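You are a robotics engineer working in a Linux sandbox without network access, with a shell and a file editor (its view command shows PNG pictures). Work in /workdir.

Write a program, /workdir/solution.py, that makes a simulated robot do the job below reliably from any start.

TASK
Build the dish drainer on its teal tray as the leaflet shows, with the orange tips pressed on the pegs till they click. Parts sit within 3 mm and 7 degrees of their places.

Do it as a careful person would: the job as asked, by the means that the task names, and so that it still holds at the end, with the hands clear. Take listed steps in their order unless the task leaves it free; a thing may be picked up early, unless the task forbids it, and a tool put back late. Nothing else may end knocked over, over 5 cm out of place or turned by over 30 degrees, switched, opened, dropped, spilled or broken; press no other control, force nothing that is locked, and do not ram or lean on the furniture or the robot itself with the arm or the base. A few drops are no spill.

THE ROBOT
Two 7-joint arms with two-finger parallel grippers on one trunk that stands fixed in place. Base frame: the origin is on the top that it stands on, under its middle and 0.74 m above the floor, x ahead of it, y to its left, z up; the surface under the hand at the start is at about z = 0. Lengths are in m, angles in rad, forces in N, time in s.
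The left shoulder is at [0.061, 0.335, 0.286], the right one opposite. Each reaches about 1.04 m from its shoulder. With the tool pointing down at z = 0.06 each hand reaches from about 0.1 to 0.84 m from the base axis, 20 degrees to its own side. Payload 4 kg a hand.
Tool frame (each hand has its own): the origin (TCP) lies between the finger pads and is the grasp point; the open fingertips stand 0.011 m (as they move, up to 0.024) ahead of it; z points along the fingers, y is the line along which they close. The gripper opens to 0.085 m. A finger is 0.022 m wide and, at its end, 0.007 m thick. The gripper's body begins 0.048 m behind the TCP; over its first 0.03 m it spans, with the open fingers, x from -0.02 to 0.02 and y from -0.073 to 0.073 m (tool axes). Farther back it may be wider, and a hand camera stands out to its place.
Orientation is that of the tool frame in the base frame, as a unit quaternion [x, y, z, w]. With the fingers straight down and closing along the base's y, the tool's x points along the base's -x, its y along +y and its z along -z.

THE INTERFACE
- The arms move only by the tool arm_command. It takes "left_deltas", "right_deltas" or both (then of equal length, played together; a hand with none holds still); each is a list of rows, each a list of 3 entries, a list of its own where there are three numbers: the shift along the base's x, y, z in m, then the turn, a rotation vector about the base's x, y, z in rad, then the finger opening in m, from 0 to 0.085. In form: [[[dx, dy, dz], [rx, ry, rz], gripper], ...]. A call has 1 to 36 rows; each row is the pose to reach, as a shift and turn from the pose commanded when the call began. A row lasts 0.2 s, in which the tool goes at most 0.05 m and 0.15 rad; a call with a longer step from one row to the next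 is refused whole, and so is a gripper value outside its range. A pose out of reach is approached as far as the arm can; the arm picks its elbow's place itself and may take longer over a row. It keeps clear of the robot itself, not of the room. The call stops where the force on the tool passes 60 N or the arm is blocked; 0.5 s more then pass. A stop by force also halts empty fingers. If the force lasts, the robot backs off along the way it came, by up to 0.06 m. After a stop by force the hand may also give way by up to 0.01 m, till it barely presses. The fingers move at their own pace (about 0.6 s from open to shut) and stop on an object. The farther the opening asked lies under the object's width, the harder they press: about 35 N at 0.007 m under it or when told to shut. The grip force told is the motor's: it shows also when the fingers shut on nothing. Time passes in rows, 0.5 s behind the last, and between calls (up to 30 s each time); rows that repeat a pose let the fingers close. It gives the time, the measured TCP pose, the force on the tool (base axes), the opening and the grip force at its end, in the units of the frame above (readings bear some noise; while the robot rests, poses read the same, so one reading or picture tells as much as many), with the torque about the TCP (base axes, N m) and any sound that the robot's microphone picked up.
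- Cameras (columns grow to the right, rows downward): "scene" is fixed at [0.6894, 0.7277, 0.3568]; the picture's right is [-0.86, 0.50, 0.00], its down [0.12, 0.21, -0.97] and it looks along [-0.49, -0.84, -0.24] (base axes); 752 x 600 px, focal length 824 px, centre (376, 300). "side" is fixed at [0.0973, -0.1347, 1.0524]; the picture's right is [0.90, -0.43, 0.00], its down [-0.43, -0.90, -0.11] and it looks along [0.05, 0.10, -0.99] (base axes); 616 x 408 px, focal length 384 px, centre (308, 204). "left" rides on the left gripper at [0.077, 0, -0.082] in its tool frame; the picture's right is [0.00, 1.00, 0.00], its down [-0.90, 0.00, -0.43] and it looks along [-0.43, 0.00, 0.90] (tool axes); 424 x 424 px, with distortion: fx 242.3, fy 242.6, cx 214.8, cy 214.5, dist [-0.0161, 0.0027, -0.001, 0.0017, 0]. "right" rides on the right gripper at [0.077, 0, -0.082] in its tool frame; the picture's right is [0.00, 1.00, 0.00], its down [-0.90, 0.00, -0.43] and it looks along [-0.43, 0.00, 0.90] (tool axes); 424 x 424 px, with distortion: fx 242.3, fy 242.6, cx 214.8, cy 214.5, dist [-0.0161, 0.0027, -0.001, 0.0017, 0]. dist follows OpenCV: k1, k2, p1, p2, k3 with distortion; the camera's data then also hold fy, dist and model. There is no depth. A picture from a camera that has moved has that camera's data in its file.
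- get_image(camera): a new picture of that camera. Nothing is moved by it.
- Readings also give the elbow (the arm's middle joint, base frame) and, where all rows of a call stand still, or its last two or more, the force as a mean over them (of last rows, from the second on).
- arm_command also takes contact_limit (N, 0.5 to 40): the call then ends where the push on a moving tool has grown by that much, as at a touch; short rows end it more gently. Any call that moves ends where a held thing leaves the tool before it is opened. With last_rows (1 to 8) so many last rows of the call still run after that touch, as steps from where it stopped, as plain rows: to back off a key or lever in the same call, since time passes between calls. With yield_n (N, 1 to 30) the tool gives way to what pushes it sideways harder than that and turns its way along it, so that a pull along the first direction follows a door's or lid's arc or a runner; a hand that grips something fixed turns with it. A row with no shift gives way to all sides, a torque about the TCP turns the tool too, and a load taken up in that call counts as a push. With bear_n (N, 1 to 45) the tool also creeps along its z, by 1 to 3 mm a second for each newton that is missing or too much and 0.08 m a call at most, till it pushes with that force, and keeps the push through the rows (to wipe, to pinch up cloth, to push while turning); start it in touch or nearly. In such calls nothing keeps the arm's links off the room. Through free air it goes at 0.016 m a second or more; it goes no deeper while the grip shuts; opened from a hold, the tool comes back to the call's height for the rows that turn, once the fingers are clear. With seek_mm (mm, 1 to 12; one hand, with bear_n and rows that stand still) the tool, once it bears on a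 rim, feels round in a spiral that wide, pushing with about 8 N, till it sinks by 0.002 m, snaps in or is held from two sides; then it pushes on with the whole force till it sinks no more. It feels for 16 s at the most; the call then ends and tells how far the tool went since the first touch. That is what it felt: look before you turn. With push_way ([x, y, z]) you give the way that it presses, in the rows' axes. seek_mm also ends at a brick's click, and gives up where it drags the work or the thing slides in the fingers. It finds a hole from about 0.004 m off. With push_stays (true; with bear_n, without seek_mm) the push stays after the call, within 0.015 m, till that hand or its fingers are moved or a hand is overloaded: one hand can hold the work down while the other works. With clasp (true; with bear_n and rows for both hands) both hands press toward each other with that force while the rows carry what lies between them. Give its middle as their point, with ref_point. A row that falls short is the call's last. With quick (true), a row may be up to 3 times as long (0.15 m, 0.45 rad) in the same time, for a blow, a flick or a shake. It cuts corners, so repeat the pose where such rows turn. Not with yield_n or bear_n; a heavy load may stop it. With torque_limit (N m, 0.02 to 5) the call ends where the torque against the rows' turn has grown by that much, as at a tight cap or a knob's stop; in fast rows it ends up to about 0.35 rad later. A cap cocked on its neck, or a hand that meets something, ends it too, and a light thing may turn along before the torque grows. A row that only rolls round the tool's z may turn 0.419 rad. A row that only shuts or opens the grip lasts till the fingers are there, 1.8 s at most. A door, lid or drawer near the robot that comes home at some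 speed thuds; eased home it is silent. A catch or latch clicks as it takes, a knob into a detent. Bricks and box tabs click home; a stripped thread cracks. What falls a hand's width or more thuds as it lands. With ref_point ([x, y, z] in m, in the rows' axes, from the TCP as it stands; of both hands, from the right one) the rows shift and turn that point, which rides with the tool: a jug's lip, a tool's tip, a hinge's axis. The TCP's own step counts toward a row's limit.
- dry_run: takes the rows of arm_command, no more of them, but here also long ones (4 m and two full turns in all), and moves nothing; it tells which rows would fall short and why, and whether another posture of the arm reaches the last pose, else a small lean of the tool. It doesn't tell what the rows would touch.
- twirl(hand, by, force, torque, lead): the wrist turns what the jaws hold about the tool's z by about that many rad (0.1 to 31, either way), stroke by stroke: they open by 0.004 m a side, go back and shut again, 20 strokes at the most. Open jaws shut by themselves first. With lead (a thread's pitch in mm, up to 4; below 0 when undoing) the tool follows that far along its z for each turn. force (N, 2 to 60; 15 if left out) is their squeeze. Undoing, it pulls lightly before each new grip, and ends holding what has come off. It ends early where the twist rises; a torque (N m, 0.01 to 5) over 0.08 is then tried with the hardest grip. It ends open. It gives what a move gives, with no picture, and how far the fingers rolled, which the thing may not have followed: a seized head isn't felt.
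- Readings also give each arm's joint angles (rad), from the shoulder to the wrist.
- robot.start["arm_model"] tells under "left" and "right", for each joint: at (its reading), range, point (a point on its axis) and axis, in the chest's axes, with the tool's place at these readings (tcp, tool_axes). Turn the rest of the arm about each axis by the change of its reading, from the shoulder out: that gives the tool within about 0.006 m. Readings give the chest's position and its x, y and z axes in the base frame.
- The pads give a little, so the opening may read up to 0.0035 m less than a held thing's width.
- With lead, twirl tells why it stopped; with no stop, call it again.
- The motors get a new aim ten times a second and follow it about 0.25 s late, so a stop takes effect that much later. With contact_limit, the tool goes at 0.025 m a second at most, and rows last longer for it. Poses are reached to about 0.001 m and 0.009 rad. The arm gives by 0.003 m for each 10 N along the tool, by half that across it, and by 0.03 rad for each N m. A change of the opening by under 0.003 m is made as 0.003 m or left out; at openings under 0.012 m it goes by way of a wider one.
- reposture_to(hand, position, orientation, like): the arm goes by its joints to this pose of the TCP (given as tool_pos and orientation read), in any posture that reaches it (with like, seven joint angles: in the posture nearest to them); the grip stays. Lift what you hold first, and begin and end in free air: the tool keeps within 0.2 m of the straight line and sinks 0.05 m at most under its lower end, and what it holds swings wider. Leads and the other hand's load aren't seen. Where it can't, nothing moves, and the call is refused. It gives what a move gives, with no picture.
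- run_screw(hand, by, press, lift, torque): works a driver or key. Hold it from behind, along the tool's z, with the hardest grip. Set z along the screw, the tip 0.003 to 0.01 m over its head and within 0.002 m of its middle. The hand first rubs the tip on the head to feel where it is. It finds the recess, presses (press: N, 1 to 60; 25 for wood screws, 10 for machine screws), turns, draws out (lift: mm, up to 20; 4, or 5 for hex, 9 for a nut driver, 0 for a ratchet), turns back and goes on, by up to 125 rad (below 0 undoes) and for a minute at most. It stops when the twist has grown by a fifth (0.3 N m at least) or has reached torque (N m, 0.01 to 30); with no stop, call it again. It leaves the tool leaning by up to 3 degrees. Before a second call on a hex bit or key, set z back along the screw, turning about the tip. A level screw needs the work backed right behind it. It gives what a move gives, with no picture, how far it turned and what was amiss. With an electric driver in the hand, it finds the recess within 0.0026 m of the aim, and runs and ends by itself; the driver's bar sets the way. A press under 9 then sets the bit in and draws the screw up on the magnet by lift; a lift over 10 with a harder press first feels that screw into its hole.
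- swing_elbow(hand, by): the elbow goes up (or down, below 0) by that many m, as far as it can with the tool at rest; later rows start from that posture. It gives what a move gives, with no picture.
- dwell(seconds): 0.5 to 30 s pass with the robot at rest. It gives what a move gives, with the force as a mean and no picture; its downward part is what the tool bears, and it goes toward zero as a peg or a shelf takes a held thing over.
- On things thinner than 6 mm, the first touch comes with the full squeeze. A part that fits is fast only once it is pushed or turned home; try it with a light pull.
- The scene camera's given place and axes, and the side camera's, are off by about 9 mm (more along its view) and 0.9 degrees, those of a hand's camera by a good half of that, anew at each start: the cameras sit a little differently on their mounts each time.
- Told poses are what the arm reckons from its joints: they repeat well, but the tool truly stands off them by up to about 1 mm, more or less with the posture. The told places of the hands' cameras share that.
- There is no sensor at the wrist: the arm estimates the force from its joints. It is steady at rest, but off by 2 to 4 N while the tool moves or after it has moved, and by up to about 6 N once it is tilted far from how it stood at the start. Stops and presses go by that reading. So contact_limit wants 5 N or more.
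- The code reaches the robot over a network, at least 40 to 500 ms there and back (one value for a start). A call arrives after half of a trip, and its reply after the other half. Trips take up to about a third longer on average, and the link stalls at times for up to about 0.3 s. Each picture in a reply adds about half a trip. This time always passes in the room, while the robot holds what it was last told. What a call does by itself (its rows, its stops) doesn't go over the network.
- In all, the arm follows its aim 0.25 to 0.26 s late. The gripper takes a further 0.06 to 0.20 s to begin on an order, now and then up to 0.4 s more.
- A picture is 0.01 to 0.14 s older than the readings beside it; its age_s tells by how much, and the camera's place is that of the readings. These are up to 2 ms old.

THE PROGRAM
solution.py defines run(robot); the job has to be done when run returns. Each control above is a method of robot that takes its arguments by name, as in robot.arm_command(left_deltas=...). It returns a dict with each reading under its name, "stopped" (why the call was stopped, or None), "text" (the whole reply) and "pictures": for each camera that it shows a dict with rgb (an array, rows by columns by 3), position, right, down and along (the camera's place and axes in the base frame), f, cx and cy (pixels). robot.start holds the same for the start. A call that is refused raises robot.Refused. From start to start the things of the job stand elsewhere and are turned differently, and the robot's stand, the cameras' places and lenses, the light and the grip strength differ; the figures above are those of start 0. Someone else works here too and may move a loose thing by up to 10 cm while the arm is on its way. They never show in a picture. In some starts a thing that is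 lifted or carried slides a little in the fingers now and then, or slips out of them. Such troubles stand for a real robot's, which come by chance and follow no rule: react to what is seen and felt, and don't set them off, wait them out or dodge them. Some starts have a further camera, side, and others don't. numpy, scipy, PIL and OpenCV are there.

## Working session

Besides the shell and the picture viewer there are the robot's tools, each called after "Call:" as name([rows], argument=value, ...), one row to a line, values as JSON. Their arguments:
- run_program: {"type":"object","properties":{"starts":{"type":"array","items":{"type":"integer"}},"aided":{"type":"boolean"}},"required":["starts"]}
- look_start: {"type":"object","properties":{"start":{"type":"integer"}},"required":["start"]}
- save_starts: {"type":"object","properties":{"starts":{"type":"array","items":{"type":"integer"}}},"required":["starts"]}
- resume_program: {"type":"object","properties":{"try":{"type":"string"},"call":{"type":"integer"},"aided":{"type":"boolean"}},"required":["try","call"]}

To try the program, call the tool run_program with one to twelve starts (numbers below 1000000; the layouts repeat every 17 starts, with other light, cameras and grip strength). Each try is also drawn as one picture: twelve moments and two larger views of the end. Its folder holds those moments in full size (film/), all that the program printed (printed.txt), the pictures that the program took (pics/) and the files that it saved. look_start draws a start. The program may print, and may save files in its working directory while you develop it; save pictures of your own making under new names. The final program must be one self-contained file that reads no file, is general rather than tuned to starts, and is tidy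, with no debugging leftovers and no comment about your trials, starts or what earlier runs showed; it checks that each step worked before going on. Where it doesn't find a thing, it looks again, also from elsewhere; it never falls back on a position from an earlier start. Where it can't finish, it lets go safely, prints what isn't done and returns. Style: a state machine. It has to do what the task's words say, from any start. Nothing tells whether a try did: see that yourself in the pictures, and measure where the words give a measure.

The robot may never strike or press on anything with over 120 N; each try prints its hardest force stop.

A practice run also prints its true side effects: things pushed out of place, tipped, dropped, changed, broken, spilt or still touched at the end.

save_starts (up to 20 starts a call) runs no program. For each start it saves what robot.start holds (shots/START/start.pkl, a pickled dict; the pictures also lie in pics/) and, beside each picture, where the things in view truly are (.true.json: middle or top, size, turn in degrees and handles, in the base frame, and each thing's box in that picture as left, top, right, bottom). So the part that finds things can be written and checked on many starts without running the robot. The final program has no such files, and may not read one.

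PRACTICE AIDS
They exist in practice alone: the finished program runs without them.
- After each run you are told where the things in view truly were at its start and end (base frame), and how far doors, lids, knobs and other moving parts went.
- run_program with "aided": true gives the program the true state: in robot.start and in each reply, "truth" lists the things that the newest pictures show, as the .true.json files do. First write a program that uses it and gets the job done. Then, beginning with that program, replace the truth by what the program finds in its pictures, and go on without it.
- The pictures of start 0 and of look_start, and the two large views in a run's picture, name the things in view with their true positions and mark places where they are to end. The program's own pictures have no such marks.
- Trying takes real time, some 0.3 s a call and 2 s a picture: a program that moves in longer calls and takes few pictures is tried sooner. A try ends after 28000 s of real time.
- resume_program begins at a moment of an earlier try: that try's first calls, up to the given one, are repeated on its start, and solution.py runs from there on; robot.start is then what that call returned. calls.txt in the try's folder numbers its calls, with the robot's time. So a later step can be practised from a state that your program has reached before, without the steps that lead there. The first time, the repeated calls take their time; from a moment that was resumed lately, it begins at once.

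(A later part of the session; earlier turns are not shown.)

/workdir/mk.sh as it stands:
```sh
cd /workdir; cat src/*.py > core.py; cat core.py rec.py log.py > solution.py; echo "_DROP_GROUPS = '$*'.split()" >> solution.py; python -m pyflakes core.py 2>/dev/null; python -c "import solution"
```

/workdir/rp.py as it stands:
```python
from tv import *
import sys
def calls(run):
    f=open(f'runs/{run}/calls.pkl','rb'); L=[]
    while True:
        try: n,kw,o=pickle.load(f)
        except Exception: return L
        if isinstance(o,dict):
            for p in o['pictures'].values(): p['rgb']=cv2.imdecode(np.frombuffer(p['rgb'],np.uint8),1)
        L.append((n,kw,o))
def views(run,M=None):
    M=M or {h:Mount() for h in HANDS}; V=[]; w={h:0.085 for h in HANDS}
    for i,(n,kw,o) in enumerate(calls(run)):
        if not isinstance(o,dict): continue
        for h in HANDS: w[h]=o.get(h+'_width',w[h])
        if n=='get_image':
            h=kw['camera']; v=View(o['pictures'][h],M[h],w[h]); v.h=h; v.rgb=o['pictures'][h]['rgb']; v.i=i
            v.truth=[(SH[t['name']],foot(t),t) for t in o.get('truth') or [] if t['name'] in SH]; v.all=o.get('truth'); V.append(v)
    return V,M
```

```bash
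cd /workdir; cat src/g_hunt.py src/h_table.py; cat lg.sh lc.sh; cat log.py rec.py
```

```text
# ---------------------------------------------------------------- parts that have fallen

CELL = 3 * MM
HUNT_ROUNDS = ((2000, 30, 5, 10, 3.0), (500, 60, 3, 5, 2.0), (150, 120, 1.5, 2.5, 1.2))  # kept, tries, mm, degrees, blur


def height_map(solids, ceiling):
    """For each cell of the table, the top of the solids that stay under a ceiling."""
    heights = np.zeros([round((high - low) / CELL) for low, high in WORKSPACE], np.float32)
    outlines = [Solids(pose, half, [is_round]).skin(1.0) for pose, half, is_round in zip(solids.poses, solids.halves, solids.rounds)]
    for points in sorted(outlines, key=lambda points: points[:, 2].max()):
        if points[:, 2].max() < ceiling:
            cells = np.round((points[:, 1::-1] - (WORKSPACE[1][0], WORKSPACE[0][0])) / CELL).astype(np.int32)
            cv2.fillConvexPoly(heights, cv2.convexHull(cells), points[:, 2].max())
    return heights


def strange_edges(view, shape, bodies, others):
    """The edges in a shape's colours that neither a known body nor the table's grain accounts for.

    They come as vectors of twice their angle.
    """
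    dx, dy = (cv2.Sobel(view.soft, cv2.CV_32F, *order, scale=1 / 8) for order in ((1, 0), (0, 1)))
    xx, yy, xy = (dx * dx).sum(-1), (dy * dy).sum(-1), (dx * dy).sum(-1)
    wanted = cv2.dilate(view.colours[np.unique(shape.edges[:, 10]).astype(int)].max(0), np.ones((5, 5)))
    for body in bodies:
        t = trace(view, body.shape, body.pose, others.grown(-2 * MM))
        for pixel, way in zip(view.project(body.pose, t.points), t.normals[:, ::-1] * [2.5, -2.5]):
            cv2.line(wanted, *np.round([pixel - way, pixel + way]).astype(int).tolist(), 0, 4)
    columns, rows = grid(*(np.arange(4, size, 8) for size in view.size))
    floor = view.on_level(np.c_[columns, rows], 0.0)
    screens = view.hand + Solids(*(array[others.halves.max(1) > 0.14] for array in (others.poses, others.halves, others.rounds)))
    useless = screens.hide(view.camera()[:3, 3], floor + 0.06 * (view.camera()[:3, 3] - floor)) | (floor[:, 0] < WORKSPACE[0][0])
    wanted *= 1 - cv2.resize(useless.reshape(view.size // 8).T.astype(np.float32), tuple(view.size))
    edges = np.dstack([xx - yy, 2 * xy]) / (xx + yy + 0.06 ** 2)[..., None]
    grain = np.dstack([cv2.medianBlur(np.uint8(128 + 127 * cv2.blur(part, (5, 5))), 101) for part in np.moveaxis(edges, -1, 0)])
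    return (edges - (grain.astype(np.float32) - 128) / 127) * wanted[..., None]


def agreement(edges, poses, views, fields):
    """For each pose, how well the edge samples run along the fields' edges."""
    total = np.zeros(len(poses))
    for view, strange in zip(views, fields):
        for batch in np.array_split(np.arange(len(poses)), 1 + len(poses) // 5000):
            pixels = view.project(poses[batch], edges[:, :3])
            dx, dy = np.moveaxis(unit(view.project(poses[batch], edges[:, :3] + MM * edges[:, 3:6]) - pixels), -1, 0)
            scale = view.focal[0] / np.linalg.norm(poses[batch, :3, 3] - view.told[:3, 3], axis=1)
            values = pick(strange, pixels + np.dstack([dy, -dx]) * np.outer(scale, edges[:, 9])[..., None])
            total[batch] += (values[..., 0] * (dy * dy - dx * dx) - values[..., 1] * 2 * dx * dy).mean(1)
    return total / len(views)


def dropped(shape, spots, others, random):
    """Random poses of a shape's middle over the spots, in which it touches what is under it."""
    faces = np.array([frame([0, 0, 0], pose[:3, :3]) for pose, _ in rests(shape)])
    poses = turn("z", random.uniform(0, 2 * math.pi, len(spots))) @ faces[random.integers(len(faces), size=len(spots))]
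    tilts = random.normal(size=(len(spots), 3)) * random.choice([0, 0.2, 0.7], size=(len(spots), 1))
    poses[:, :3, :3] = Rotation.from_rotvec(tilts).as_matrix() @ poses[:, :3, :3]
    poses[:, :2, 3] = spots
    skin = random.permutation(shape.skin)[:48] - shape.middle
    for batch, ceiling in zip(np.array_split(poses, 16), itertools.cycle([0.04, 0.04, 0.04, 0.135])):
        points = moved(batch, skin)
        under = pick(height_map(others, ceiling), (points[..., 1::-1] - (WORKSPACE[1][0], WORKSPACE[0][0])) / CELL)
        batch[:, 2, 3] = (under - points[..., 2]).max(1)
    return poses


def varied(poses, merits, count, quota):
    """The best poses in their order, but no more than a quota from any one place."""
    poses = poses[np.argsort(-merits)[:40 * count]]
    cells = np.unique(np.round(poses[:, :2, 3] / 0.03), axis=0, return_inverse=True)[1]
    return poses[np.sort(np.concatenate([np.flatnonzero(cells == cell)[:quota] for cell in range(cells.max() + 1)]))[:count]]


def hunt(shape, place, views, bodies, others):
    """Likely poses, best first, of a part that lies anyhow, most probably near a place."""
    random = np.random.default_rng(len(views))
    fields = [cv2.copyMakeBorder(strange_edges(view, shape, bodies, others)[1:-1, 1:-1], 1, 1, 1, 1, cv2.BORDER_CONSTANT)
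              for view in views]

    def blurred(width):
        return [cv2.GaussianBlur(strange, (0, 0), width) for strange in fields]

    xs, ys = (np.arange(low, high, CELL) for low, high in WORKSPACE)
    cells = np.c_[(*grid(xs, ys, [0.015]),)]
    busy = sum(pick(np.linalg.norm(strange, axis=-1), view.project(np.eye(4), cells).reshape(len(xs), len(ys), 2))
               for view, strange in zip(views, blurred(2)))
    busy = cv2.GaussianBlur(busy, (0, 0), 0.3 * np.ptp(shape.skin, axis=0).max() / CELL).ravel().astype(float) ** 2
    busy *= 0.1 + np.exp(-(np.linalg.norm(cells[:, :2] - place[:2], axis=1) / 0.16) ** 2) + 1e-12
    poses = dropped(shape, random.choice(cells[:, :2], 240000, p=busy / busy.sum()), others, random)
    edges = random.permutation(shape.edges)
    edges[:, :3] -= shape.middle
    merits = agreement(edges[:32], poses, views, blurred(4))
    for kept, tries, stride, swing, width in HUNT_ROUNDS:
        poses = varied(poses, merits, kept, kept // 25)
        steps = random.normal(size=(len(poses), tries, 6)) * spread_of(stride, swing) * np.linspace(0, 1.3, tries)[:, None]
        brood = np.array([nudged(pose, step) for pose, step in zip(poses, steps)])
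        merits = agreement(edges[:64], brood.reshape(-1, 4, 4), views, blurred(width)).reshape(-1, tries)
        poses, merits = brood[np.arange(len(brood)), merits.argmax(1)], merits.max(1)
    chosen = []
    for pose in poses[np.argsort(-merits)]:
        near = [other for other in chosen if gap(pose, other)[0] < 0.04]
        if len(near) < 4 and all(gap(pose, other)[0] > 8 * MM or pose[:3, 2] @ other[:3, 2] < 0.97 for other in near):
            chosen.append(pose)
    return np.array(chosen[:14]) @ shift(*-shape.middle)


# ---------------------------------------------------------------- what is on the table

SEEN = {TRAY: 0.56, HOOP_STAND: 0.38, PEG_STAND: 0.38, HOOP: 0.44, CUP: 0.4, DIVIDER: 0.28, PEG: 0.35, TIP: 0.25}
ON_TABLE = spread_of((3, 3, 1), (0.25, 0.25, 2.5))
LOOSE = spread_of((3, 3, 0.6), (0.5, 0.5, 2.5))
IN_SOCKET = spread_of((0.7, 0.7, 1.2), (1.5, 2, 1.5))
LOOK_ALIKE = np.array([turn("x", flip) @ shift(z=z * MM) for flip in (0, math.pi) for z in (-9, 0, 9)])
IN_STAND = spread_of((1.4, 1.4, 0.5), (3, 4, 3))


def look_for(whole, shape, views, others, count):
    """Fits, best first, for `count` things of a shape that stand on the table where its colour shows."""
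    kind = KINDS[shape]
    mark, span = np.multiply(kind.mark, MM), 2 * math.pi / kind.turns
    reach = np.linalg.norm(shape.skin[:, :2] - mark[:2], axis=1).max()
    poses = turn("z", np.linspace(0, span, math.ceil(span / min(0.018 / reach, 0.53)), endpoint=False)) @ shift(*-mark[:2])
    guesses = [shift(*spot[:2]) @ poses for spot in patches(views, others, kind.colour, mark[2], kind.patch * MM, 4 * count)]
    return search(whole, guesses, kind.doubt * MM, views, others, spread_of((6, 6, 2), (0.7, 0.7, 5)), 3 + 2 * count)


def at_rest(shape, pose):
    """The pose of a loose part, laid just on the table where it nearly is; a lying rod keeps its x upright."""
    if KINDS[shape].turns > 2 and abs(pose[2, 2]) < 0.9:
        pose = pose @ turn("z", math.atan2(-pose[2, 1], -pose[2, 0]))
    middle, points = moved(pose, shape.middle[None])[0], moved(pose, shape.skin)
    for rest, _ in rests(shape):
        yaw = pose[:3, :3] @ rest[:3, :3].T
        laid = shift(*middle[:2]) @ turn("z", math.atan2(yaw[1, 0] - yaw[0, 1], yaw[0, 0] + yaw[1, 1])) @ rest
        if np.linalg.norm(moved(laid, shape.skin) - points, axis=1).max() < 4 * MM:
            return laid
    return pose


def misfit(pose, seat):
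    """How far a part's foot is beside and above its seat, and how much it leans there."""
    offset = inverse(seat) @ pose
    return math.hypot(*offset[:2, 3]), offset[2, 3], math.acos(min(offset[2, 2], 1))


class Table:
    """The things that have been found, and how they ride on each other."""

    def __init__(self):
        self.bodies, self.lost = [], []

    def add(self, shape, pose, host=None, seat=None):
        body = Body(shape, pose, host, seat)
        self.bodies.append(body)
        for part, place in STOCK.get(shape, ()):
            self.add(part, pose @ place, body, place)
        return body

    def having(self, shape):
        return [body for body in self.bodies if body.shape is shape]

    def riders(self, body):
        """Everything that moves along with a body."""
        direct = [other for other in self.bodies if other.host is body]
        return direct + [rider for other in direct for rider in self.riders(other)]

    def known(self, *without):
        return [body for body in self.bodies if body not in without and body not in self.lost]

    def solids(self, *without):
        return sum((body.shape.solids.at(body.pose) for body in self.known(*without)), ROBOT_SOLIDS)

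    def apart(self, body):
        """A body's shape together with its riders, and the solids of everything else."""
        riders = self.riders(body)
        whole = body.shape.carrying([(r.shape, inverse(body.pose) @ r.pose) for r in riders], body.shape in STOCK)
        return whole, self.solids(body, *riders).grown(MM)

    def move(self, body, pose):
        for rider in self.riders(body):
            rider.pose = pose @ inverse(body.pose) @ rider.pose
        body.pose = pose

    def confirm(self, body, views):
        """Refits a body where it is believed to be; tells whether it shows there."""
        if body.host:
            expected, spread, pivot = body.host.pose @ body.seat, IN_STAND if body.host.shape in STOCK else IN_SOCKET, None
        elif body.shape in (TRAY, *STOCK):
            expected, spread, pivot = levelled(body.pose), ON_TABLE, None
        else:
            expected, spread, pivot = at_rest(body.shape, body.pose), LOOSE, shift(*moved(body.pose, body.shape.middle[None])[0])
        whole, others = self.apart(body)
        found = fit(whole, expected, views, others, spread, pivot)
        shows = found.quality > SEEN[body.shape]
        if shows:
            self.move(body, found.pose)
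        return shows

    def register(self, view, body):
        """Shifts a view's camera so that the view agrees with where a body is known to be."""
        whole, others = self.apart(body)
        found = fit(whole, body.pose, [view], others, ON_TABLE)
        if found.quality > SEEN[body.shape]:
            view.told = body.pose @ inverse(found.pose) @ view.told

    def discover(self, shape, views, count):
        """Adds up to `count` things of a shape that stand on the table anywhere in the views."""
        whole, added = shape.carrying(STOCK.get(shape, ()), True), []
        for found in look_for(whole, shape, views, self.solids().grown(MM), count):
            new = all(gap(found.pose, body.pose)[0] > 15 * MM for body in added)
            if new and len(added) < count and found.quality > KINDS[shape].sure:
                added.append(self.add(shape, found.pose))
        return added

    def discover_leaflets(self, views):
        """Adds the leaflets that stand along the back of the table, and the wall behind them."""
        guesses = [shift(0.56, y) @ turn("z", np.radians(np.arange(-108, -70, 6))) for y in np.arange(-0.7, 0.5, 0.15)]
        for found in search(LEAFLET, guesses, 0.1, views, self.solids(), spread_of((8, 8, 3), (0.7, 0.7, 4)), 12):
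            if found.quality > 0.3 and all(gap(found.pose, body.pose)[0] > 0.4 for body in self.having(LEAFLET)):
                self.add(LEAFLET, levelled(found.pose))
        if self.having(LEAFLET) and not self.having(WALL):
            self.add(WALL, shift(max(body.pose[0, 3] for body in self.having(LEAFLET)) + 0.13))

    def may_be(self, body, found):
        """Whether a fit is over the table, clear of other bodies, and not a doubtful one that the jaws disproved."""
        shape, points = body.shape, moved(found.pose, body.shape.skin)
        disproved = shape.solids.at(found.pose).distance(np.reshape(body.not_at, (-1, 3))).min(initial=1.0) < 0
        least = 0.58 if disproved else max(KINDS[shape].sure, SEEN[shape] - 0.05)
        return (found.quality > least and found.evidence > 30 and points[:, 2].min() > -5 * MM
                and (self.solids(body, *self.riders(body)).distance(points) < -2 * MM).mean() < 0.35
                and all((shape.solids.at(other.pose).distance(points) < 2 * MM).mean() < 0.3
                        for other in self.known(body) if other.shape is shape))

    def rediscover(self, body, views, seats=()):
        """Finds a body that was moved or has fallen, maybe into one of the seats; tells whether it did."""
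        shape, (whole, others), middle = body.shape, self.apart(body), shift(*body.shape.middle)

        def fitted(poses):
            return [fit(whole, pose, best_views(views, shape, pose, others, 4), others, spread_of(2.5, 3), pose @ middle)
                    for pose in poses]

        def best(fits):
            return max((found for found in fits if self.may_be(body, found)), key=lambda found: found.evidence, default=None)

        if shape in (TRAY, *STOCK):
            found = best(look_for(whole, shape, views, others, 1))
        else:
            found = best(fitted([*hunt(shape, body.pose[:3, 3], views, self.known(body), others), *seats]))
            found = found and best([found, *fitted(found.pose @ middle @ LOOK_ALIKE @ inverse(middle))])
        if found:
            body.host = None
            self.move(body, at_rest(shape, found.pose))
        return bool(found)
# lg.sh RUN 'slot' [N] : the log of one slot
awk -v p="==== $2" 'index($0,"====") {on=index($0,p)>0} on' runs/${1/./_start}/log.txt | sed -e 's/ cpu[0-9.]*//; s/^ *//; s/  */ /g; s/\[ /[/g; s/the force on the tool changed.*//; s/ttilt/tt/' | head -${3:-40} | cut -c1-${4:-150}
# lc.sh RUN slot [N] : condensed log of one slot
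bash lg.sh "$1" "$2" 400 ${4:-150} | grep -Ev 'tray ok|stand ok|^grasp -> CARRY|^approach -> GRASP|^find ->|^recover -> FIND|^carry -> (SET|ALIGN)|^carry RAISED|^set_down ->|^left |^release ->' | sed -e 's/choose -> APPROACH//; s/==== //; s/ |.* err/ err/' | head -${3:-60}


# ---- dev logging
import random as _rnd
_LOG = []
def _log(*a):
    with open('log.txt', 'a') as f: print(*a, file=f)
_SH = {'drainer tray': TRAY, 'plate hoop': HOOP, 'cup peg': PEG, 'cutlery cup': CUP, 'cup divider': DIVIDER, 'peg tip': TIP, 'hoop block': HOOP_STAND, 'peg block': PEG_STAND}
_R = [None]; _J = [None]
_fit = fit
_so = lambda s: (s.poses, s.halves, s.rounds)
def fit(shape, pose, views, others, spread, pivot=None):
    f = _fit(shape, pose, views, others, spread, pivot); _all.append(f)
    if _in[0]:
        with open('fits.pkl', 'ab') as o: _pk.dump(dict(n=_R[0].n, name=shape.name, solids=_so(shape.solids), edges=shape.edges.astype(np.float32), pose=pose, views=[(v.n, v.mount.error) for v in views], others=_so(others), spread=spread, pivot=pivot, result=f.pose, q=f.quality), o)
    return f
_in = [False]; _all = []
_look = Rig.look
def look(self, hand):
    v = _look(self, hand); v.n = _R[0].n; v.truth = _R[0].truth; return v
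Rig.look = look
def _vs_truth(shape, pose, views):
    c = [t for v in views for t in v.truth or [] if _SH.get(t['name']) is shape]
    if not c: return ''
    m = moved(pose, shape.middle[None])[0]; t = min(c, key=lambda t: np.linalg.norm(m - t['centre']))
    return f" err {((m - t['centre']) * 1000).round(1)} tt {t['tilt']}"
def _tilt(p): return round(math.degrees(math.acos(min(p[2, 2], 1))), 1)
def _mm(d): return (d[:3] * 1000).round(1)
_confirm = Table.confirm
def confirm(self, body, views):
    before = body.pose; _in[0] = True; ok = _confirm(self, body, views); _in[0] = False; f = _all[-1]; _all.clear(); d = difference(f.pose, before)
    _log(f"     #{_R[0].n} {body.shape.name} {'ok' if ok else 'NO'} v{len(views)} q{f.quality:.2f} s{f.shown:.0f} d{_mm(d)} r{math.degrees(np.linalg.norm(d[3:])):.1f} tilt {_tilt(f.pose)}" + _vs_truth(body.shape, f.pose, views))
    return ok
Table.confirm = confirm
_held = Job.held_fit
def held_fit(self, views):
    _in[0] = True; f, s = _held(self, views); _in[0] = False; a, b = _all[-2:]; _all.clear(); d = difference(f.pose, self.plan.part.pose)
    _log(f"     #{_R[0].n} held {self.plan.part.shape.name} v{len(views)} q{f.quality:.2f} ev {a.evidence:.0f}/{b.evidence:.0f} {'SLID' if f is b else 'doubt' if s else ''} d{_mm(d)} r{math.degrees(np.linalg.norm(d[3:])):.1f} tilt {_tilt(f.pose)}" + _vs_truth(self.plan.part.shape, f.pose, views))
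    if f is b: _LOG.append(f'{self.slot.name}:slid')
    return f, s
Job.held_fit = held_fit
_watch = Job.watch
def watch(self):
    ok = _watch(self); _LOG.append(f"{self.slot.name}:watch{'' if ok else ' NONE'}"); _log('     watch', ok); return ok
Job.watch = watch
_redis = Table.rediscover
def rediscover(self, body, views, seats=()):
    with open('finds.pkl', 'ab') as o: _pk.dump(dict(n=_R[0].n, body=self.bodies.index(body), bodies=[(b.shape.name, b.pose, b in self.lost) for b in self.bodies], seats=list(seats), views=[(v.n, v.mount.error) for v in views]), o)
    _all.clear(); ok = _redis(self, body, views, seats)
    _log(f'     #{_R[0].n} rediscover', body.shape.name, ok, f'v{len(views)}', ' | '.join(f'q{f.quality:.2f} e{f.evidence:.0f} {(moved(f.pose, body.shape.middle[None])[0] * 1000).round()} t{_tilt(f.pose):.0f}' for f in sorted(_all, key=lambda f: -f.evidence)[:3]), _vs_truth(body.shape, body.pose, views)); return ok
Table.rediscover = rediscover
_search = search
def search(shape, *a, **k):
    F = _search(shape, *a, **k)
    _log('     search', shape.name, ' | '.join(f'q{f.quality:.2f} s{f.shown:.0f} {(f.pose[:3, 3] * 1000).round()} t{_tilt(f.pose):.0f}' for f in F[:5])); return F
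_play = Rig.play
def play(self, hand, poses, **o):
    J = _J[0]
    if _DROP[0] and J.holding and hand == J.plan.hand and len(poses) > 5:
        _DROP[0] = False; k = _rnd.randrange(1, len(poses) - 1); steps = poses[:k + 3][-20:]
        if k + 3 > 20: _play(self, hand, poses[:k + 3 - 20])
        kw = self.rows(hand, steps)
        for row in kw[hand + '_deltas'][-3:]: row[2] = min(J.plan.width + 0.006, 0.085)
        self.note(self.robot.arm_command(**kw)); _log(f'     DROPPED at row {k} of {len(poses)}'); self.jaws(hand, self.openings[hand]); return False
    ok = _play(self, hand, poses, **o); r = self.reading
    if 'left the tool' in str(r['stopped']): _LOG.append(f'{J.slot.name}:SLIP')
    if not ok or r.get('heard') or 'bear_n' in o:
        d = difference(self.tool(hand), poses[-1]); why = (r['stopped'] or '): SHORT ' + str(r[hand + '_joint angles'])) if not ok else ''
        _log(f"     #{_R[0].n} play {list(o.values())[:2]} off {_mm(d)} F{r[hand + '_force']} w{r[hand + '_width'] * 1000:.1f} {why[why.find('):') + 2:][:45]} {r.get('heard') or ''}")
    return ok
Rig.play = play
_DROP = [False]; _DROPS = []
_ABORT = 6; _UNTIL = None; _RESUME = None; _SKIP = []; _SEED = 0
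class _Quit(BaseException): pass
import io as _io, base64 as _b64
_PERS = {s.name: s for s in (*KINDS, LEAFLET, WALL)}
class _Pickler(_pk.Pickler):
    def persistent_id(s, o):
        if isinstance(o, Shape): return ('shape', o.name)
        if isinstance(o, Recorder): return ('robot', 0)
        if isinstance(o, View): return ('view', 0)
        if isinstance(o, dict) and 'pictures' in o: return ('reading', {k: v for k, v in o.items() if k not in ('pictures', 'truth', 'text')})
        if isinstance(o, type) and o.__name__ in ('Job', 'Rig', 'Table', 'Body', 'Slot', 'Plan', 'Grip', 'Mount'): return ('class', o.__name__)
class _Unpickler(_pk.Unpickler):
    def persistent_load(s, p): return {'shape': lambda: _PERS[p[1]], 'robot': lambda: _R[0], 'view': lambda: None, 'reading': lambda: p[1], 'class': lambda: globals()[p[1]]}[p[0]]()
def _snapshot(job, name):
    b = _io.BytesIO(); _Pickler(b).dump(job)
    with open('states.pkl', 'ab') as o: _pk.dump((_R[0].n, name, job.slot.name, b.getvalue()), o)
def _wrap(name):
    f = getattr(Job, name)
    def g(self):
        t = _tm.process_time()
        if name in ('choose', 'carry', 'find', 'approach', 'align', 'inspect'): _snapshot(self, name)
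        if self.slot.setbacks >= _ABORT: _LOG.append(f'{self.slot.name}:ABORT'); raise _Quit
        if name == 'choose' and _UNTIL and any(s.part and s.name == _UNTIL for s in self.slots): raise _Quit
        if name == 'carry' and self.slot.name in _DROPS and not self.plan.aside and self.holding: _DROPS.remove(self.slot.name); self.slot.setbacks = 0; _DROP[0] = True; _LOG.append(f'{self.slot.name}:DROP')
        try: s = f(self)
        except Exception as e:
            _log(f'  {name} RAISED {e!r} line', _tb.extract_tb(e.__traceback__)[-1].name, _tb.extract_tb(e.__traceback__)[-1].lineno); _LOG[-1:] in ([f'{self.slot.name}:DROP'], [f'{self.slot.name}:SLIP']) or _LOG.append(f'{self.slot.name}:{name}!')
            if name in ('insert', 'press'): _log('     left', round(self.height_left() * 1000, 1))
            raise
        x = ''
        if name == 'choose' and s is State.APPROACH:
            p = self.plan; x = f"==== {self.slot.name} {p.hand} {'ASIDE ' + str(_tilt(p.ending)) if p.aside else ''} lean {math.degrees(math.atan2(-p.grasp[2, 0], -p.grasp[2, 2])):.0f} w{p.grip.width} cost {p.cost % 20:.1f} at {(p.part.pose[:3, 3] * 1000).round()} tilt {_tilt(p.part.pose)}"
        if name in ('align', 'check') and s is not State.FIND and self.slot.base.part:
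            o = inverse(self.seat()) @ self.plan.part.pose; x = f'misfit {_mm(o[:3, 3])} lean {_tilt(o)} w{self.rig.width(self.plan.hand) * 1000:.1f}'
        if name in ('insert', 'press') and self.holding: x += f' left {self.height_left() * 1000:.1f}'
        if name == 'calibrate': x = str({h: (m.error * [1e3, 1e3, 1e3, 57, 57, 57, 100]).round(1) for h, m in self.rig.mounts.items()})
        if s is State.SET_DOWN: _LOG.append(f'{self.slot.name}:set down')
        if s is State.FIND: _LOG.append(f'{self.slot.name}:{name}>lost {self.table.lost[-1].shape.name}') if name != 'recover' else 0
        _log(f'  {name} -> {s.name} #{_R[0].n} t{_R[0].clock:.0f} cpu{_tm.process_time() - t:.1f} {x}'); return s
    setattr(Job, name, g)
for _s in State:
    if _s is not State.DONE: _wrap(_s.name.lower())
def run(robot):
    np.set_printoptions(suppress=True, linewidth=250)
    _R[0] = Recorder(robot); _J[0] = Job(_R[0]); _rnd.seed(_SEED or int(np.asarray(robot.start['pictures']['scene']['rgb']).sum())); state = State.START
    if _RESUME: _J[0] = _Unpickler(_io.BytesIO(_b64.b64decode(_RESUME[1]))).load(); state = State[_RESUME[0].upper()]
    _J[0].slots = [s for s in _J[0].slots if not any(k in s.name for k in _SKIP)]
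    for group in _DROP_GROUPS:
        names = [s.name for s in _J[0].slots if any(g in s.name for g in group.strip('+123456789').split('|'))]
        _DROPS.extend(names * int(group[-1]) if '+' in group else [_rnd.choice(names)])
    try: _J[0].run(state)
    except _Quit: pass
    finally:
        out = []; last = None
        for e in _LOG:
            slot, what = e.split(':'); out.append(what if slot == last else f'[{slot}] {what}'); last = slot
        print(f't{_R[0].clock:.0f} ' + ', '.join(out)[:700])


# ---- dev recorder
import pickle as _pk, time as _tm, traceback as _tb
class Recorder:
    def __init__(s, robot):
        s._r = robot; s.Refused = robot.Refused; s.start = robot.start; s._f = open('calls.pkl', 'wb'); s.n = 0; s.clock = 0
        s._dump('start', {}, robot.start)
    def _dump(s, name, kw, o):
        if isinstance(o, dict):
            s.clock = o.get('clock', s.clock); s.truth = o.get('truth')
            o = dict(o); o['pictures'] = {k: dict(p, rgb=cv2.imencode('.png', np.asarray(p['rgb'], np.uint8))[1].tobytes()) for k, p in (o.get('pictures') or {}).items()}
        _pk.dump((name, kw, o), s._f); s._f.flush(); s.n += 1
    def __getattr__(s, name):
        f = getattr(s._r, name)
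        def call(**kw):
            if s.n > 1100: raise SystemExit('too many calls')
            try: o = f(**kw)
            except s.Refused as e:
                s._dump(name, kw, 'REFUSED ' + str(e)); raise
            s._dump(name, kw, o); return o
        return call
```

```bash
cd /workdir; bash lc.sh 017.27 "cutlery cup" 30; echo; bash lc.sh 017.28 "hoop 4" 40; echo; bash lc.sh 017.29 "cutlery cup" 40
```

```text
 #124 t284 cutlery cup right lean 16 w54 cost 1.0 at [208. -187. 0.] tilt 0.5
#129 cup ok v1 q0.81 s131 d[-0.1 2.3 1. ] r0.3 tilt 0.3 err [0.5 0.2 1.1] tt 0
#132 cup ok v1 q0.61 s147 d[0.7 0.4 -0.2] r0.7 tilt 0.3 err [0.9 0.5 0.9] tt 0
#136 held cup v1 q0.62 ev 96/95 d[-0.3 0.6 0.6] r0.8 tilt 0.7 err [0.1 0. 2. ] tt 0
#138 tray NO v1 q0.50 s99 d[-0.6 0.5 -0.1] r0.2 tilt 0.2 err [-1.2 0.9 -0.8] tt 0
#138 held cup v1 q0.61 ev 92/94 d[0.3 -0.2 -0.1] r0.3 tilt 0.1 err [0.7 0.6 1.4] tt 0
watch True
#142 tray NO v1 q0.50 s100 d[-1. 0.4 -0.3] r0.3 tilt 0.2 err [-1.5 0.8 -1. ] tt 0
#142 held cup v2 q0.63 ev 123/124 d[0.7 -0.4 -0.6] r0.7 tilt 0.4 err [-0.2 0.4 0.9] tt 0
#145 tray NO v1 q0.53 s95 d[0.8 0.1 1.5] r0.4 tilt 0.2 err [-0.9 0.8 -0.2] tt 0
#145 held cup v2 q0.61 ev 116/117 d[-0.4 0.1 -0.1] r0.1 tilt 0.4 err [-0.2 0.4 0.7] tt 0
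align -> INSERT #145 t326 misfit [-0.3 0.5 15.8] lean 0.4 w54.1
#146 play [7] off [0.4 -0.2 6.1] F[0.0, 0.8, 0.1] w54.1 
insert -> PRESS #146 t330 left 1.1
press -> RELEASE #146 t330 left 1.1
#150 cup ok v2 q0.73 s197 d[1.3 -0.4 -14.3] r0.4 tilt 0.4 err [-0.2 -0.1 1.2] tt 0
check -> CHOOSE #150 t334 misfit [-0.2 -0.9 1.5] lean 0.2 w63.2

 #104 t231 hoop 4 left lean 0 w13 cost 1.2 at [336. 344. 8.] tilt 0.0
#106 hoop ok v1 q0.80 s92 d[0. 0.1 0. ] r0.1 tilt 0.1 err [0.5 0.2 1.1] tt 0
#109 hoop ok v1 q0.85 s105 d[0.2 0.1 -0.3] r0.5 tilt 0.5 err [0.3 0.3 0.7] tt 0
#113 held hoop v1 q0.74 ev 86/86 d[-1.2 1.1 -0.4] r0.7 tilt 0.7 err [0.4 1. -0.2] tt 1
#115 held hoop v1 q0.74 ev 86/86 d[0. -0.3 0.2] r0.1 tilt 0.3 err [-0.2 1.2 -0. ] tt 0
#117 held hoop v1 q0.73 ev 85/86 d[0.1 0.3 -0.2] r0.1 tilt 0.3 err [0.1 1.1 0.1] tt 0
#119 held hoop v1 q0.74 ev 86/86 d[-0.2 -0.4 -0. ] r0.2 tilt 0.4 err [-0.4 0.9 0.3] tt 0
#121 held hoop v1 q0.74 ev 86/86 d[0.2 0.4 -0.1] r0.2 tilt 0.3 err [-0.1 0.9 0. ] tt 0
align -> INSERT #121 t257 misfit [0.2 1.1 19.2] lean 0.3 w12.8
insert RAISED Blocked() line insert 1833
recover -> CARRY #123 t262 
#125 held hoop v1 q0.66 ev 75/92 doubt d[-1.1 -0.2 2.7] r0.9 tilt 1.0 err [-0.9 1.5 -3.4] tt 1
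watch True
#128 held hoop v2 q0.73 ev 158/161 d[-0.3 -0.4 6.5] r0.2 tilt 0.4 err [0.4 0.9 -0.6] tt 1
#131 held hoop v2 q0.75 ev 140/140 d[-0.4 -0.1 0.2] r0.1 tilt 0.0 err [-0.4 0.5 0.3] tt 0
#134 held hoop v2 q0.76 ev 138/138 d[0.2 0.1 -0. ] r0.1 tilt 0.5 err [-0.1 0.6 0.3] tt 1
#137 held hoop v2 q0.76 ev 136/135 d[-0.3 0.3 0. ] r0.1 tilt 0.1 err [-0.2 1. 0.1] tt 0
align -> INSERT #137 t279 misfit [0.1 -0.5 20. ] lean 0.1 w12.8
#138 play [7] off [0.1 0.3 4.2] F[0.2, 0.6, 1.2] w12.8 
insert -> PRESS #138 t283 left -0.8
#140 hoop ok v2 q0.74 s164 d[0.4 -0.7 -0. ] r0.5 tilt 0.2 err [-0.6 1.5 0.4] tt 0
press -> RELEASE #140 t283 left -0.9
#144 hoop ok v2 q0.79 s181 d[-0.1 0. 0.2] r0.1 tilt 0.2 err [-0.4 1.1 0.3] tt 0
check -> CHOOSE #144 t286 misfit [0.1 -0.2 -0.6] lean 0.2 w22.4

 #118 t254 cutlery cup right lean 0 w54 cost 0.6 at [383. -261. 1.] tilt 0.1
#123 cup ok v1 q0.89 s121 d[-1. -0. -0.4] r0.1 tilt 0.0 err [-1.1 -0.1 0.3] tt 0
#126 cup NO v1 q0.14 s137 d[2.3 -1.7 -0.7] r0.1 tilt 0.1 err [94.2 14.3 -0.4] tt 0
grasp -> FIND #126 t272 
#135 rediscover cup True v4 q0.85 e304 [290. -277. 39.] t0 err [-0.4 -0.2 0. ] tt 0
 #135 t291 cutlery cup right lean 16 w54 cost 0.5 at [290. -277. 0.] tilt 0.0
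#138 cup ok v1 q0.81 s129 d[0. 0.1 0.8] r0.3 tilt 0.3 err [-0.2 -0.1 0.8] tt 0
#141 cup ok v1 q0.66 s146 d[-0.2 0.2 -0.7] r0.4 tilt 0.2 err [-0.7 -0.1 0.1] tt 0
#145 held cup v1 q0.75 ev 118/118 d[-0.7 0.1 0.5] r0.7 tilt 0.5 err [-1.5 0.1 0.9] tt 0
#147 held cup v1 q0.72 ev 110/108 d[0.2 -0.2 -0.4] r0.5 tilt 0.4 err [-1.3 0.3 0.5] tt 0
#149 held cup v1 q0.71 ev 108/109 d[0.5 0.1 0. ] r0.1 tilt 0.2 err [-1.1 0.9 0.6] tt 0
align -> INSERT #149 t333 misfit [0.3 -0.4 16.5] lean 0.4 w54.0
#150 play [7] off [0.9 0.1 5. ] F[-0.3, -0.4, 1.2] w54.0 
insert -> PRESS #150 t336 left 0.0
press -> RELEASE #150 t336 left 0.0
#153 cup ok v1 q0.85 s114 d[-0. -0.6 -14.9] r0.9 tilt 0.6 err [-1.7 0.4 0.7] tt 0
check -> CHOOSE #153 t340 misfit [-0.2 -0.4 1.6] lean 0.5 w63.3
```

```bash
cd /workdir; bash lc.sh 017.29 "divider" 50; echo; bash lc.sh 017.29 "peg 2" 50; echo; bash lc.sh 017.29 "peg 3" 50; echo; bash lc.sh 017.30 "cutlery cup" 40
```

```text
 #153 t340 divider right lean 0 w12 cost 0.5 at [359. -381. 10.] tilt 0.4
#155 divider ok v1 q0.73 s57 d[0.1 0.8 -0.2] r0.8 tilt 0.9 err [0. 0.4 -0.1] tt 0
#158 divider ok v1 q0.72 s60 d[0.2 -0.7 0. ] r0.4 tilt 1.1 err [0.3 -0.5 -0.1] tt 0
#162 cup ok v1 q0.85 s91 d[-0.4 0.2 -0.9] r0.5 tilt 0.3 err [-1. 0.3 1.2] tt 0
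#162 held divider v1 q0.65 ev 47/53 doubt d[-0.1 -0.5 -0.7] r0.2 tilt 0.4 err [-0.3 -1.4 -1.1] tt 1
watch True
#167 cup ok v2 q0.76 s164 d[0. -0.5 -0.4] r0.3 tilt 0.1 err [-1. -0. 0.9] tt 0
#167 held divider v2 q0.59 ev 65/64 d[0.1 -0.2 0.8] r0.2 tilt 0.2 err [-0.2 -1.1 0.4] tt 1
#170 cup ok v2 q0.72 s155 d[0.1 0.1 -0.3] r0.3 tilt 0.1 err [-0.9 -0.2 0.3] tt 0
#170 held divider v2 q0.62 ev 70/69 d[-0.2 -0.3 -1.4] r0.1 tilt 0.1 err [-0.9 -1.3 -1.2] tt 1
#173 cup ok v2 q0.75 s155 d[-0.1 0.2 -0.3] r0.1 tilt 0.2 err [-1.1 -0.2 0.1] tt 0
#173 held divider v2 q0.61 ev 68/65 d[-0.1 0.3 -0.3] r0.2 tilt 0.2 err [-0.9 -1.4 -1.4] tt 1
align -> INSERT #173 t373 misfit [0.2 0.1 77.9] lean 0.4 w12.0
#175 play [7] off [-0.1 0. 10.1] F[-1.7, -1.3, 2.5] w12.0 
#176 play [10, 4] off [-1.1 0.6 -1.9] F[1.8, -5.6, 9.3] w12.0 
insert -> PRESS #176 t397 left 3.3
#177 play [12, [0, 0, -1]] off [0. 0.2 -0.1] F[0.7, -6.3, 14.0] w12.0 
press RAISED Blocked() line press 1847
recover -> CARRY #180 t402 
#186 cup ok v1 q0.84 s91 d[-0.1 0.3 0.9] r0.6 tilt 0.4 err [-0.5 0.2 1. ] tt 0
#186 held divider v1 q0.67 ev 35/50 SLID d[1.2 -0.7 -5. ] r1.0 tilt 0.9 err [-1. -2. -2.2] tt 1
watch True
#190 cup ok v2 q0.79 s165 d[-0.2 -0.1 0.1] r0.2 tilt 0.5 err [-0.6 0.3 1.2] tt 0
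#190 held divider v2 q0.59 ev 62/63 d[1.1 0.5 -0.4] r0.6 tilt 0.3 err [-0.7 -0.4 2.5] tt 1
#193 cup ok v2 q0.76 s168 d[0.1 0.1 0.2] r0.3 tilt 0.7 err [-0.5 0.2 1.2] tt 0
#193 held divider v2 q0.63 ev 60/69 SLID d[0.1 -0.6 -3.1] r0.7 tilt 0.7 err [-1.1 -1.2 -1. ] tt 1
#196 cup ok v2 q0.76 s166 d[-0. 0.3 -0.6] r0.5 tilt 0.2 err [-0.5 -0.1 0.6] tt 0
#196 held divider v2 q0.62 ev 67/64 d[-0.4 -0.3 0. ] r0.2 tilt 0.3 err [-0.5 -1.4 -1. ] tt 1
align -> INSERT #196 t426 misfit [-0.4 -0.1 78.8] lean 0.1 w12.0
#198 play [7] off [0.4 0.3 4.8] F[-0.2, 0.1, 3.6] w12.0 
insert -> PRESS #198 t434 left -0.2
press -> RELEASE #198 t434 left -0.2
#202 divider ok v2 q0.62 s76 d[0.1 -0.6 -78.9] r1.2 tilt 0.3 err [-0.3 -0.7 0.1] tt 0
check -> CHOOSE #202 t436 misfit [-0. 0.2 -0.1] lean 0.4 w21.3

 #223 t474 peg 2 right lean 16 w12 cost 0.8 at [269. -394. 9.] tilt 0.0
#225 peg ok v1 q0.64 s75 d[-0.2 0.4 -0.1] r0.3 tilt 0.4 err [0.2 0.2 0.2] tt 0
#228 peg ok v1 q0.63 s88 d[0.1 -0. 0.3] r0.1 tilt 0.3 err [0.3 0.2 0.4] tt 0
#231 play [] off [0.5 -1.7 0.4] F[-0.1, -0.3, 0.7] w1.5 the held thing left the tool; the commanded thud
#242 rediscover peg True v4 q0.62 e92 [311. -174. 53.] t0 err [-0.7 0.8 -1. ] tt 0
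 #242 t512 peg 2 right lean 0 w12 cost 0.3 at [311. -174. 0.] tilt 0.0
#245 peg ok v1 q0.65 s69 d[-1.1 -0.8 0. ] r0.2 tilt 0.2 err [-1.9 -0.1 -1. ] tt 0
#248 peg ok v1 q0.80 s81 d[0.2 -0. 0.1] r0.1 tilt 0.1 err [-1.5 -0.1 -0.9] tt 0
#252 held peg v1 q0.57 ev 49/49 d[0.4 0.3 0.2] r0.1 tilt 0.2 err [-1.6 0.9 -0.6] tt 0
#254 held peg v1 q0.58 ev 50/50 d[0. -0.2 -0.1] r0.1 tilt 0.2 err [-1.3 -0.2 -0.5] tt 0
#256 held peg v1 q0.59 ev 50/50 d[0. -0.1 0.1] r0.1 tilt 0.6 err [-1.3 0.2 0.3] tt 0
#258 held peg v1 q0.59 ev 50/50 d[-0.2 -0.1 -0.1] r0.1 tilt 0.4 err [-2.2 -0.3 -0.7] tt 1
align -> INSERT #258 t550 misfit [-0.1 0.5 24.2] lean 0.4 w12.0
#259 play [7] off [0.3 0. 5.4] F[-0.2, 0.3, 1.2] w12.0 
insert -> PRESS #259 t553 left 0.4
#260 peg ok v1 q0.51 s81 d[0.2 -0.5 -0.1] r0.4 tilt 0.4 err [-1. -0.2 -0.6] tt 1
press -> RELEASE #260 t553 left 0.4
#263 peg ok v1 q0.67 s62 d[-0.2 0.2 -0.6] r1.1 tilt 0.7 err [-0.8 -0.3 -1.4] tt 0
check -> CHOOSE #263 t556 misfit [-0. -0. -0.3] lean 0.6 w20.8

 #263 t556 peg 3 right lean 23 w12 cost 0.9 at [226. -401. 9.] tilt 0.1
#265 peg ok v1 q0.46 s78 d[-0.3 -0.2 -0.1] r0.3 tilt 0.3 err [-0.2 -0. -0.4] tt 0
#268 peg ok v1 q0.48 s88 d[-0.1 0.1 0.1] r1.5 tilt 1.9 err [-1. 1.2 -0.3] tt 0
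#272 held peg v1 q0.57 ev 52/52 d[-0.1 1. 0.3] r0.3 tilt 0.6 err [-0.8 3. 0.3] tt 2
#274 held peg v1 q0.60 ev 57/58 d[-0.3 0.1 -0.3] r0.3 tilt 0.4 err [-1.5 2.7 -0.1] tt 2
#276 held peg v1 q0.63 ev 56/55 d[0.2 0.3 -0.6] r0.9 tilt 0.9 err [-0.8 2.6 -0.9] tt 1
align -> INSERT #276 t579 misfit [-0.1 0.3 22.7] lean 0.7 w12.0
insert RAISED Blocked() line insert 1833
recover -> CARRY #278 t584 
#280 held peg v1 q0.54 ev 43/43 d[-0.6 1.5 0.7] r0.5 tilt 0.6 err [-0.9 1.8 -1. ] tt 1
watch True
#284 held peg v2 q0.52 ev 49/56 SLID d[-0.1 -0.3 2.2] r1.1 tilt 1.2 err [-0.3 -0.7 0.5] tt 1
#287 held peg v2 q0.57 ev 63/67 d[-0.5 0.1 -0.6] r0.7 tilt 0.9 err [-0.7 0.9 0.2] tt 1
#290 held peg v2 q0.57 ev 62/61 d[0.3 1. -0.7] r0.4 tilt 0.3 err [-0.3 1.6 -0.4] tt 0
align -> INSERT #290 t599 misfit [-0.6 0.1 23.4] lean 0.2 w11.5
#291 play [7] off [-0.2 0.6 4.9] F[-0.8, 1.1, 2.0] w11.5 
insert -> PRESS #291 t603 left -0.1
#293 peg ok v2 q0.52 s128 d[-0.3 -0.9 -0.5] r0.2 tilt 0.4 err [-0.9 3.2 -1.1] tt 0
press -> RELEASE #293 t603 left -0.4
#297 peg ok v2 q0.57 s130 d[-0. -0.1 1.5] r1.0 tilt 1.0 err [-0.6 1.3 0.3] tt 0
check -> CHOOSE #297 t606 misfit [0.4 -0. 0.9] lean 1.0 w20.8

 #118 t270 cutlery cup left lean 8 w54 cost 0.4 at [198. -24. -0.] tilt 0.7
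#120 cup ok v1 q0.83 s126 d[0.7 0.7 0.4] r0.8 tilt 0.2 err [0.2 -0.3 0.3] tt 0
#123 cup ok v1 q0.69 s146 d[0.3 0. -0.2] r0.4 tilt 0.4 err [0.4 -0.3 0.1] tt 0
#127 held cup v1 q0.69 ev 122/122 d[-0.4 0.3 -0.9] r0.6 tilt 0.3 err [-0.8 0.3 -0.7] tt 0
#129 held cup v1 q0.71 ev 124/123 d[-0.1 0.1 0.1] r0.1 tilt 0.1 err [0.1 0.7 -0.9] tt 0
#131 tray NO v1 q0.54 s89 d[0.2 -0.2 0.4] r0.0 tilt 0.3 err [0.2 1.2 -0.9] tt 0
#131 held cup v1 q0.72 ev 127/128 d[0.3 -0.4 0.2] r0.1 tilt 0.6 err [0.2 0.5 -0.7] tt 1
watch True
#135 tray NO v1 q0.53 s90 d[0.2 -0.1 0.3] r0.1 tilt 0.3 err [0.2 1.3 -1. ] tt 0
#135 tray NO v2 q0.54 s194 d[0.4 -0.7 0.4] r0.3 tilt 0.2 err [0.4 0.8 -0.9] tt 0
#135 held cup v2 q0.70 ev 157/156 d[0.1 -0.7 0.3] r0.3 tilt 0.4 err [0.2 0.2 -0.5] tt 1
align -> FIND #135 t302 
search tray q0.81 s370 [280. 120. -1.] t0 | q0.81 s370 [280. 120. -1.] t0 | q0.65 s380 [280. 120. -0.] t0 | q0.41 s340 [207. 114. -1.] t0 | q0.31 s347
#148 rediscover tray True v4 q0.81 e213 [280. 120. 16.] t0 err [0.1 0.2 -1.4] tt 0
#151 held cup v1 q0.69 ev 121/121 d[0.1 -0.2 0.2] r0.0 tilt 0.6 err [0. 0.4 -0.8] tt 1
#153 held cup v1 q0.72 ev 125/126 d[-0. -0.3 -0.1] r0.1 tilt 0.2 err [-0.5 0.5 -0.5] tt 0
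#155 tray NO v1 q0.53 s89 d[0.1 0.2 0.3] r0.1 tilt 0.3 err [0. 1.5 -1. ] tt 0
#155 held cup v1 q0.72 ev 127/126 d[0.1 0.6 0.2] r0.1 tilt 0.4 err [-0.3 0.5 -1. ] tt 0
watch True
#159 tray NO v1 q0.55 s89 d[0.1 0.1 0.3] r0.2 tilt 0.3 err [0.1 1.4 -1. ] tt 0
#159 tray NO v2 q0.56 s195 d[0.3 -0.3 0.3] r0.3 tilt 0.2 err [0.2 1. -0.9] tt 0
#159 held cup v2 q0.69 ev 155/155 d[-0.1 0.4 0.2] r0.2 tilt 0.3 err [-0.3 0.2 -0. ] tt 0
align -> INSERT #159 t357 misfit [0.1 -0.2 16.5] lean 0.1 w54.0
#160 play [7] off [0. -0.1 5.4] F[-0.2, -0.8, 0.3] w54.0 
insert -> PRESS #160 t361 left 0.4
press -> RELEASE #160 t361 left 0.4
#164 cup ok v2 q0.79 s193 d[0.3 -0.6 -15.9] r0.3 tilt 0.1 err [-0.3 0.6 -0.4] tt 0
check -> CHOOSE #164 t364 misfit [-0.1 0.5 0.6] lean 0.3 w63.2
```

```bash
cd /workdir; cat slips.py; timeout 500 python slips.py 2>&1 | tail -30; cat res.py
```

```text
from rp import *
import glob,os
for d in sorted(glob.glob('runs/0*')):
    r=os.path.basename(d)
    if not os.path.exists(d+'/calls.pkl'): continue
    f=open(d+'/calls.pkl','rb'); i=0; out=[]; held=0; w={h:0.085 for h in HANDS}
    while True:
        try: n,kw,o=pickle.load(f)
        except Exception: break
        i+=1
        if isinstance(o,dict) and ('left the tool' in str(o.get('stopped')) ):
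            h=next(h for h in HANDS if h+'_deltas' in kw)
            out.append(f"#{i} t{o['clock']:.0f} {h} w{w[h]*1000:.0f} at {np.round(np.array(o[h+'_tool_pos'])*1000)} rows{len(kw[h+'_deltas'])} {o.get('heard')}")
        if isinstance(o,dict):
            for h in HANDS: w[h]=o.get(h+'_width',w[h])
    print(r,i,out)
011_start0 98 []
011_start3 109 []
011_start4 129 []
011_start6 200 []
012_start0 312 []
012_start1 203 []
012_start2 205 ['#205 t462 left w54 at [239. 561. 350.] rows20 thud']
012_start3 122 []
012_start4 281 []
012_start6 355 []
013_start0 601 ['#272 t533 right w12 at [ 304. -101.  265.] rows20 thud']
013_start1 331 []
013_start2 390 ['#128 t287 left w54 at [223.  -8. 172.] rows11 None']
013_start3 381 ['#136 t300 left w54 at [332. -94. 212.] rows15 thud']
013_start4 375 []
013_start5 313 []
013_start6 309 []
013_start7 531 ['#133 t306 left w54 at [ 132. -192.  213.] rows13 thud']
014_start0 300 []
014_start2 521 []
014_start3 173 []
014_start4 370 []
015_start5 555 []
015_start7 706 ['#305 t943 left w54 at [189. -92. 236.] rows20 thud']
016_start8 338 []
016_start9 189 []
017_start27 307 []
017_start28 310 []
017_start29 380 ['#231 t491 right w12 at [ 296. -127.  234.] rows18 thud']
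017_start30 326 []
# res.py RUN N [python settings] : appends a resume from the last snapshot at or before my call number N
import sys,pickle,base64
run=sys.argv[1].replace('.','_start'); f=open(f'runs/{run}/states.pkl','rb'); S=[]
while True:
    try: S.append(pickle.load(f))
    except Exception: break
n,name,slot,b=[s for s in S if s[0]<=int(sys.argv[2]) and (len(sys.argv)<5 or s[1]==sys.argv[4])][-1]
open('solution.py','a').write(f"_RESUME = ({name!r}, {base64.b64encode(b)!r}); _SEED = 1\n{sys.argv[3] if len(sys.argv)>3 else ''}\n"); print('resume',run,'call',n-1,name,slot)
```

```bash
cd /workdir; grep "====" runs/017_start27/log.txt | cut -c1-120; head -3 runs/017_start27/calls.txt; sed -n '172,180p' runs/017_start27/calls.txt | cut -c1-150; diff <(cat src/*.py) <(head -1929 runs/017_start27/solution.py) | head
```

```text
  choose -> APPROACH #43 t116 cpu2.7 ==== hoop 1 left  lean 16 w13 cost 1.1 at [253. 254.   7.] tilt 0.2
  choose -> APPROACH #62 t179 cpu2.0 ==== hoop 2 left  lean 16 w13 cost 2.1 at [250. 294.   8.] tilt 0.1
  choose -> APPROACH #82 t213 cpu1.3 ==== hoop 3 left  lean 16 w13 cost 2.1 at [244. 373.   8.] tilt 0.1
  choose -> APPROACH #104 t250 cpu0.7 ==== hoop 4 left  lean 16 w13 cost 2.0 at [247. 333.   8.] tilt 0.2
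  choose -> APPROACH #124 t284 cpu0.1 ==== cutlery cup right  lean 16 w54 cost 1.0 at [ 208. -187.    0.] tilt 0.5
  choose -> APPROACH #150 t334 cpu0.1 ==== divider right  lean 0 w12 cost 0.9 at [ 314. -313.   11.] tilt 1.0
  choose -> APPROACH #173 t377 cpu2.4 ==== peg 1 right  lean 16 w12 cost 0.8 at [ 267. -307.    9.] tilt 0.2
  choose -> APPROACH #193 t413 cpu1.2 ==== peg 2 right  lean 23 w12 cost 1.1 at [ 224. -303.   10.] tilt 0.4
  choose -> APPROACH #211 t447 cpu0.5 ==== peg 3 right  lean 30 w12 cost 1.3 at [ 180. -299.    9.] tilt 0.4
  choose -> APPROACH #230 t481 cpu5.0 ==== tip 1 right  lean 8 w19 cost 0.9 at [ 376. -125.   -1.] tilt 0.1
  choose -> APPROACH #255 t526 cpu3.1 ==== tip 2 left  lean 8 w19 cost 1.5 at [350. 316.  -1.] tilt 0.0
  choose -> APPROACH #278 t575 cpu2.5 ==== tip 3 left  lean 16 w19 cost 1.4 at [441. 217.  -2.] tilt 0.1
1 1.5 s arm_command
2 3.4 s arm_command
3 12.8 s reposture_to
172 376.9 s get_image
173 383.8 s arm_command
174 384.0 s get_image
175 385.5 s arm_command
176 388.9 s arm_command
177 389.2 s get_image
178 390.9 s arm_command
179 392.5 s arm_command
180 396.6 s arm_command
```

```bash
cd /workdir; sh mk.sh peg+1; python res.py 017.27 173 "_UNTIL='peg 3'; _SEED=1" choose
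```

```text
resume 017_start27 call 172 choose divider
```

Call:
resume_program(try="017_start27", call=172, aided=true)

```text
start 27: the program ran to its end; ended at 622 s after 94 calls; force stops 0; side effects: none; picture: runs/018_start27/film.png
truly, at the start (base frame, m): drainer tray middle [0.217, 0.053, 0.017], turned -109.0 degrees; plate hoop middle [0.243, 0.374, 0.053], turned -86.0 degrees; plate hoop middle [0.246, 0.334, 0.053], turned -86.0 degrees; plate hoop middle [0.249, 0.294, 0.053], turned -86.0 degrees; plate hoop middle [0.252, 0.254, 0.053], turned -86.0 degrees; cup peg middle [0.18, -0.299, 0.061], turned -95.0 degrees; cup peg middle [0.224, -0.302, 0.061], turned -95.0 degrees; cup peg middle [0.268, -0.306, 0.061], turned -95.0 degrees; cutlery cup middle [0.208, -0.185, 0.039], turned 118.0 degrees; cup divider middle [0.314, -0.31, 0.055], turned -95.0 degrees; peg tip middle [0.44, 0.216, 0.009], turned 124.0 degrees; peg tip middle [0.349, 0.317, 0.009], turned 114.0 degrees; peg tip middle [0.375, -0.122, 0.009], turned -126.0 degrees; dish drainer leaflet middle [0.51, -0.029, 0.133], turned -88.0 degrees; tile shard middle [0.405, -0.424, 0.007], turned -38.0 degrees; tile shard middle [0.307, -0.423, 0.007], turned -120.0 degrees
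truly, at the end (base frame, m): drainer tray middle [0.217, 0.053, 0.017], turned -109.0 degrees; plate hoop middle [0.231, 0.095, 0.059], turned -109.0 degrees; plate hoop middle [0.22, 0.065, 0.059], turned -109.0 degrees; plate hoop middle [0.241, 0.125, 0.059], turned -109.0 degrees; plate hoop middle [0.251, 0.155, 0.059], turned -109.0 degrees; cup peg middle [0.011, -0.097, 0.006], turned -4.0 degrees; cup peg middle [0.245, 0.006, 0.067], turned -34.0 degrees; cup peg middle [-0.028, -0.409, 0.006], turned 143.0 degrees; cutlery cup middle [0.211, -0.046, 0.053], turned 71.0 degrees; cup divider middle [0.211, -0.046, 0.065], turned -109.0 degrees; peg tip middle [0.44, 0.216, 0.009], turned 124.0 degrees; peg tip middle [0.349, 0.317, 0.009], turned 114.0 degrees; peg tip middle [0.375, -0.122, 0.009], turned -126.0 degrees; brush head middle [0.18, 0.755, 0.024], turned -90.0 degrees; peg block middle [0.248, -0.304, 0.014], turned -95.0 degrees; hoop block middle [0.248, 0.314, 0.013], turned -86.0 degrees
t622 [peg 1] DROP, [peg 2] DROP, choose>lost peg, choose>lost peg, choose>lost peg, find!, choose>lost peg, ABORT
```

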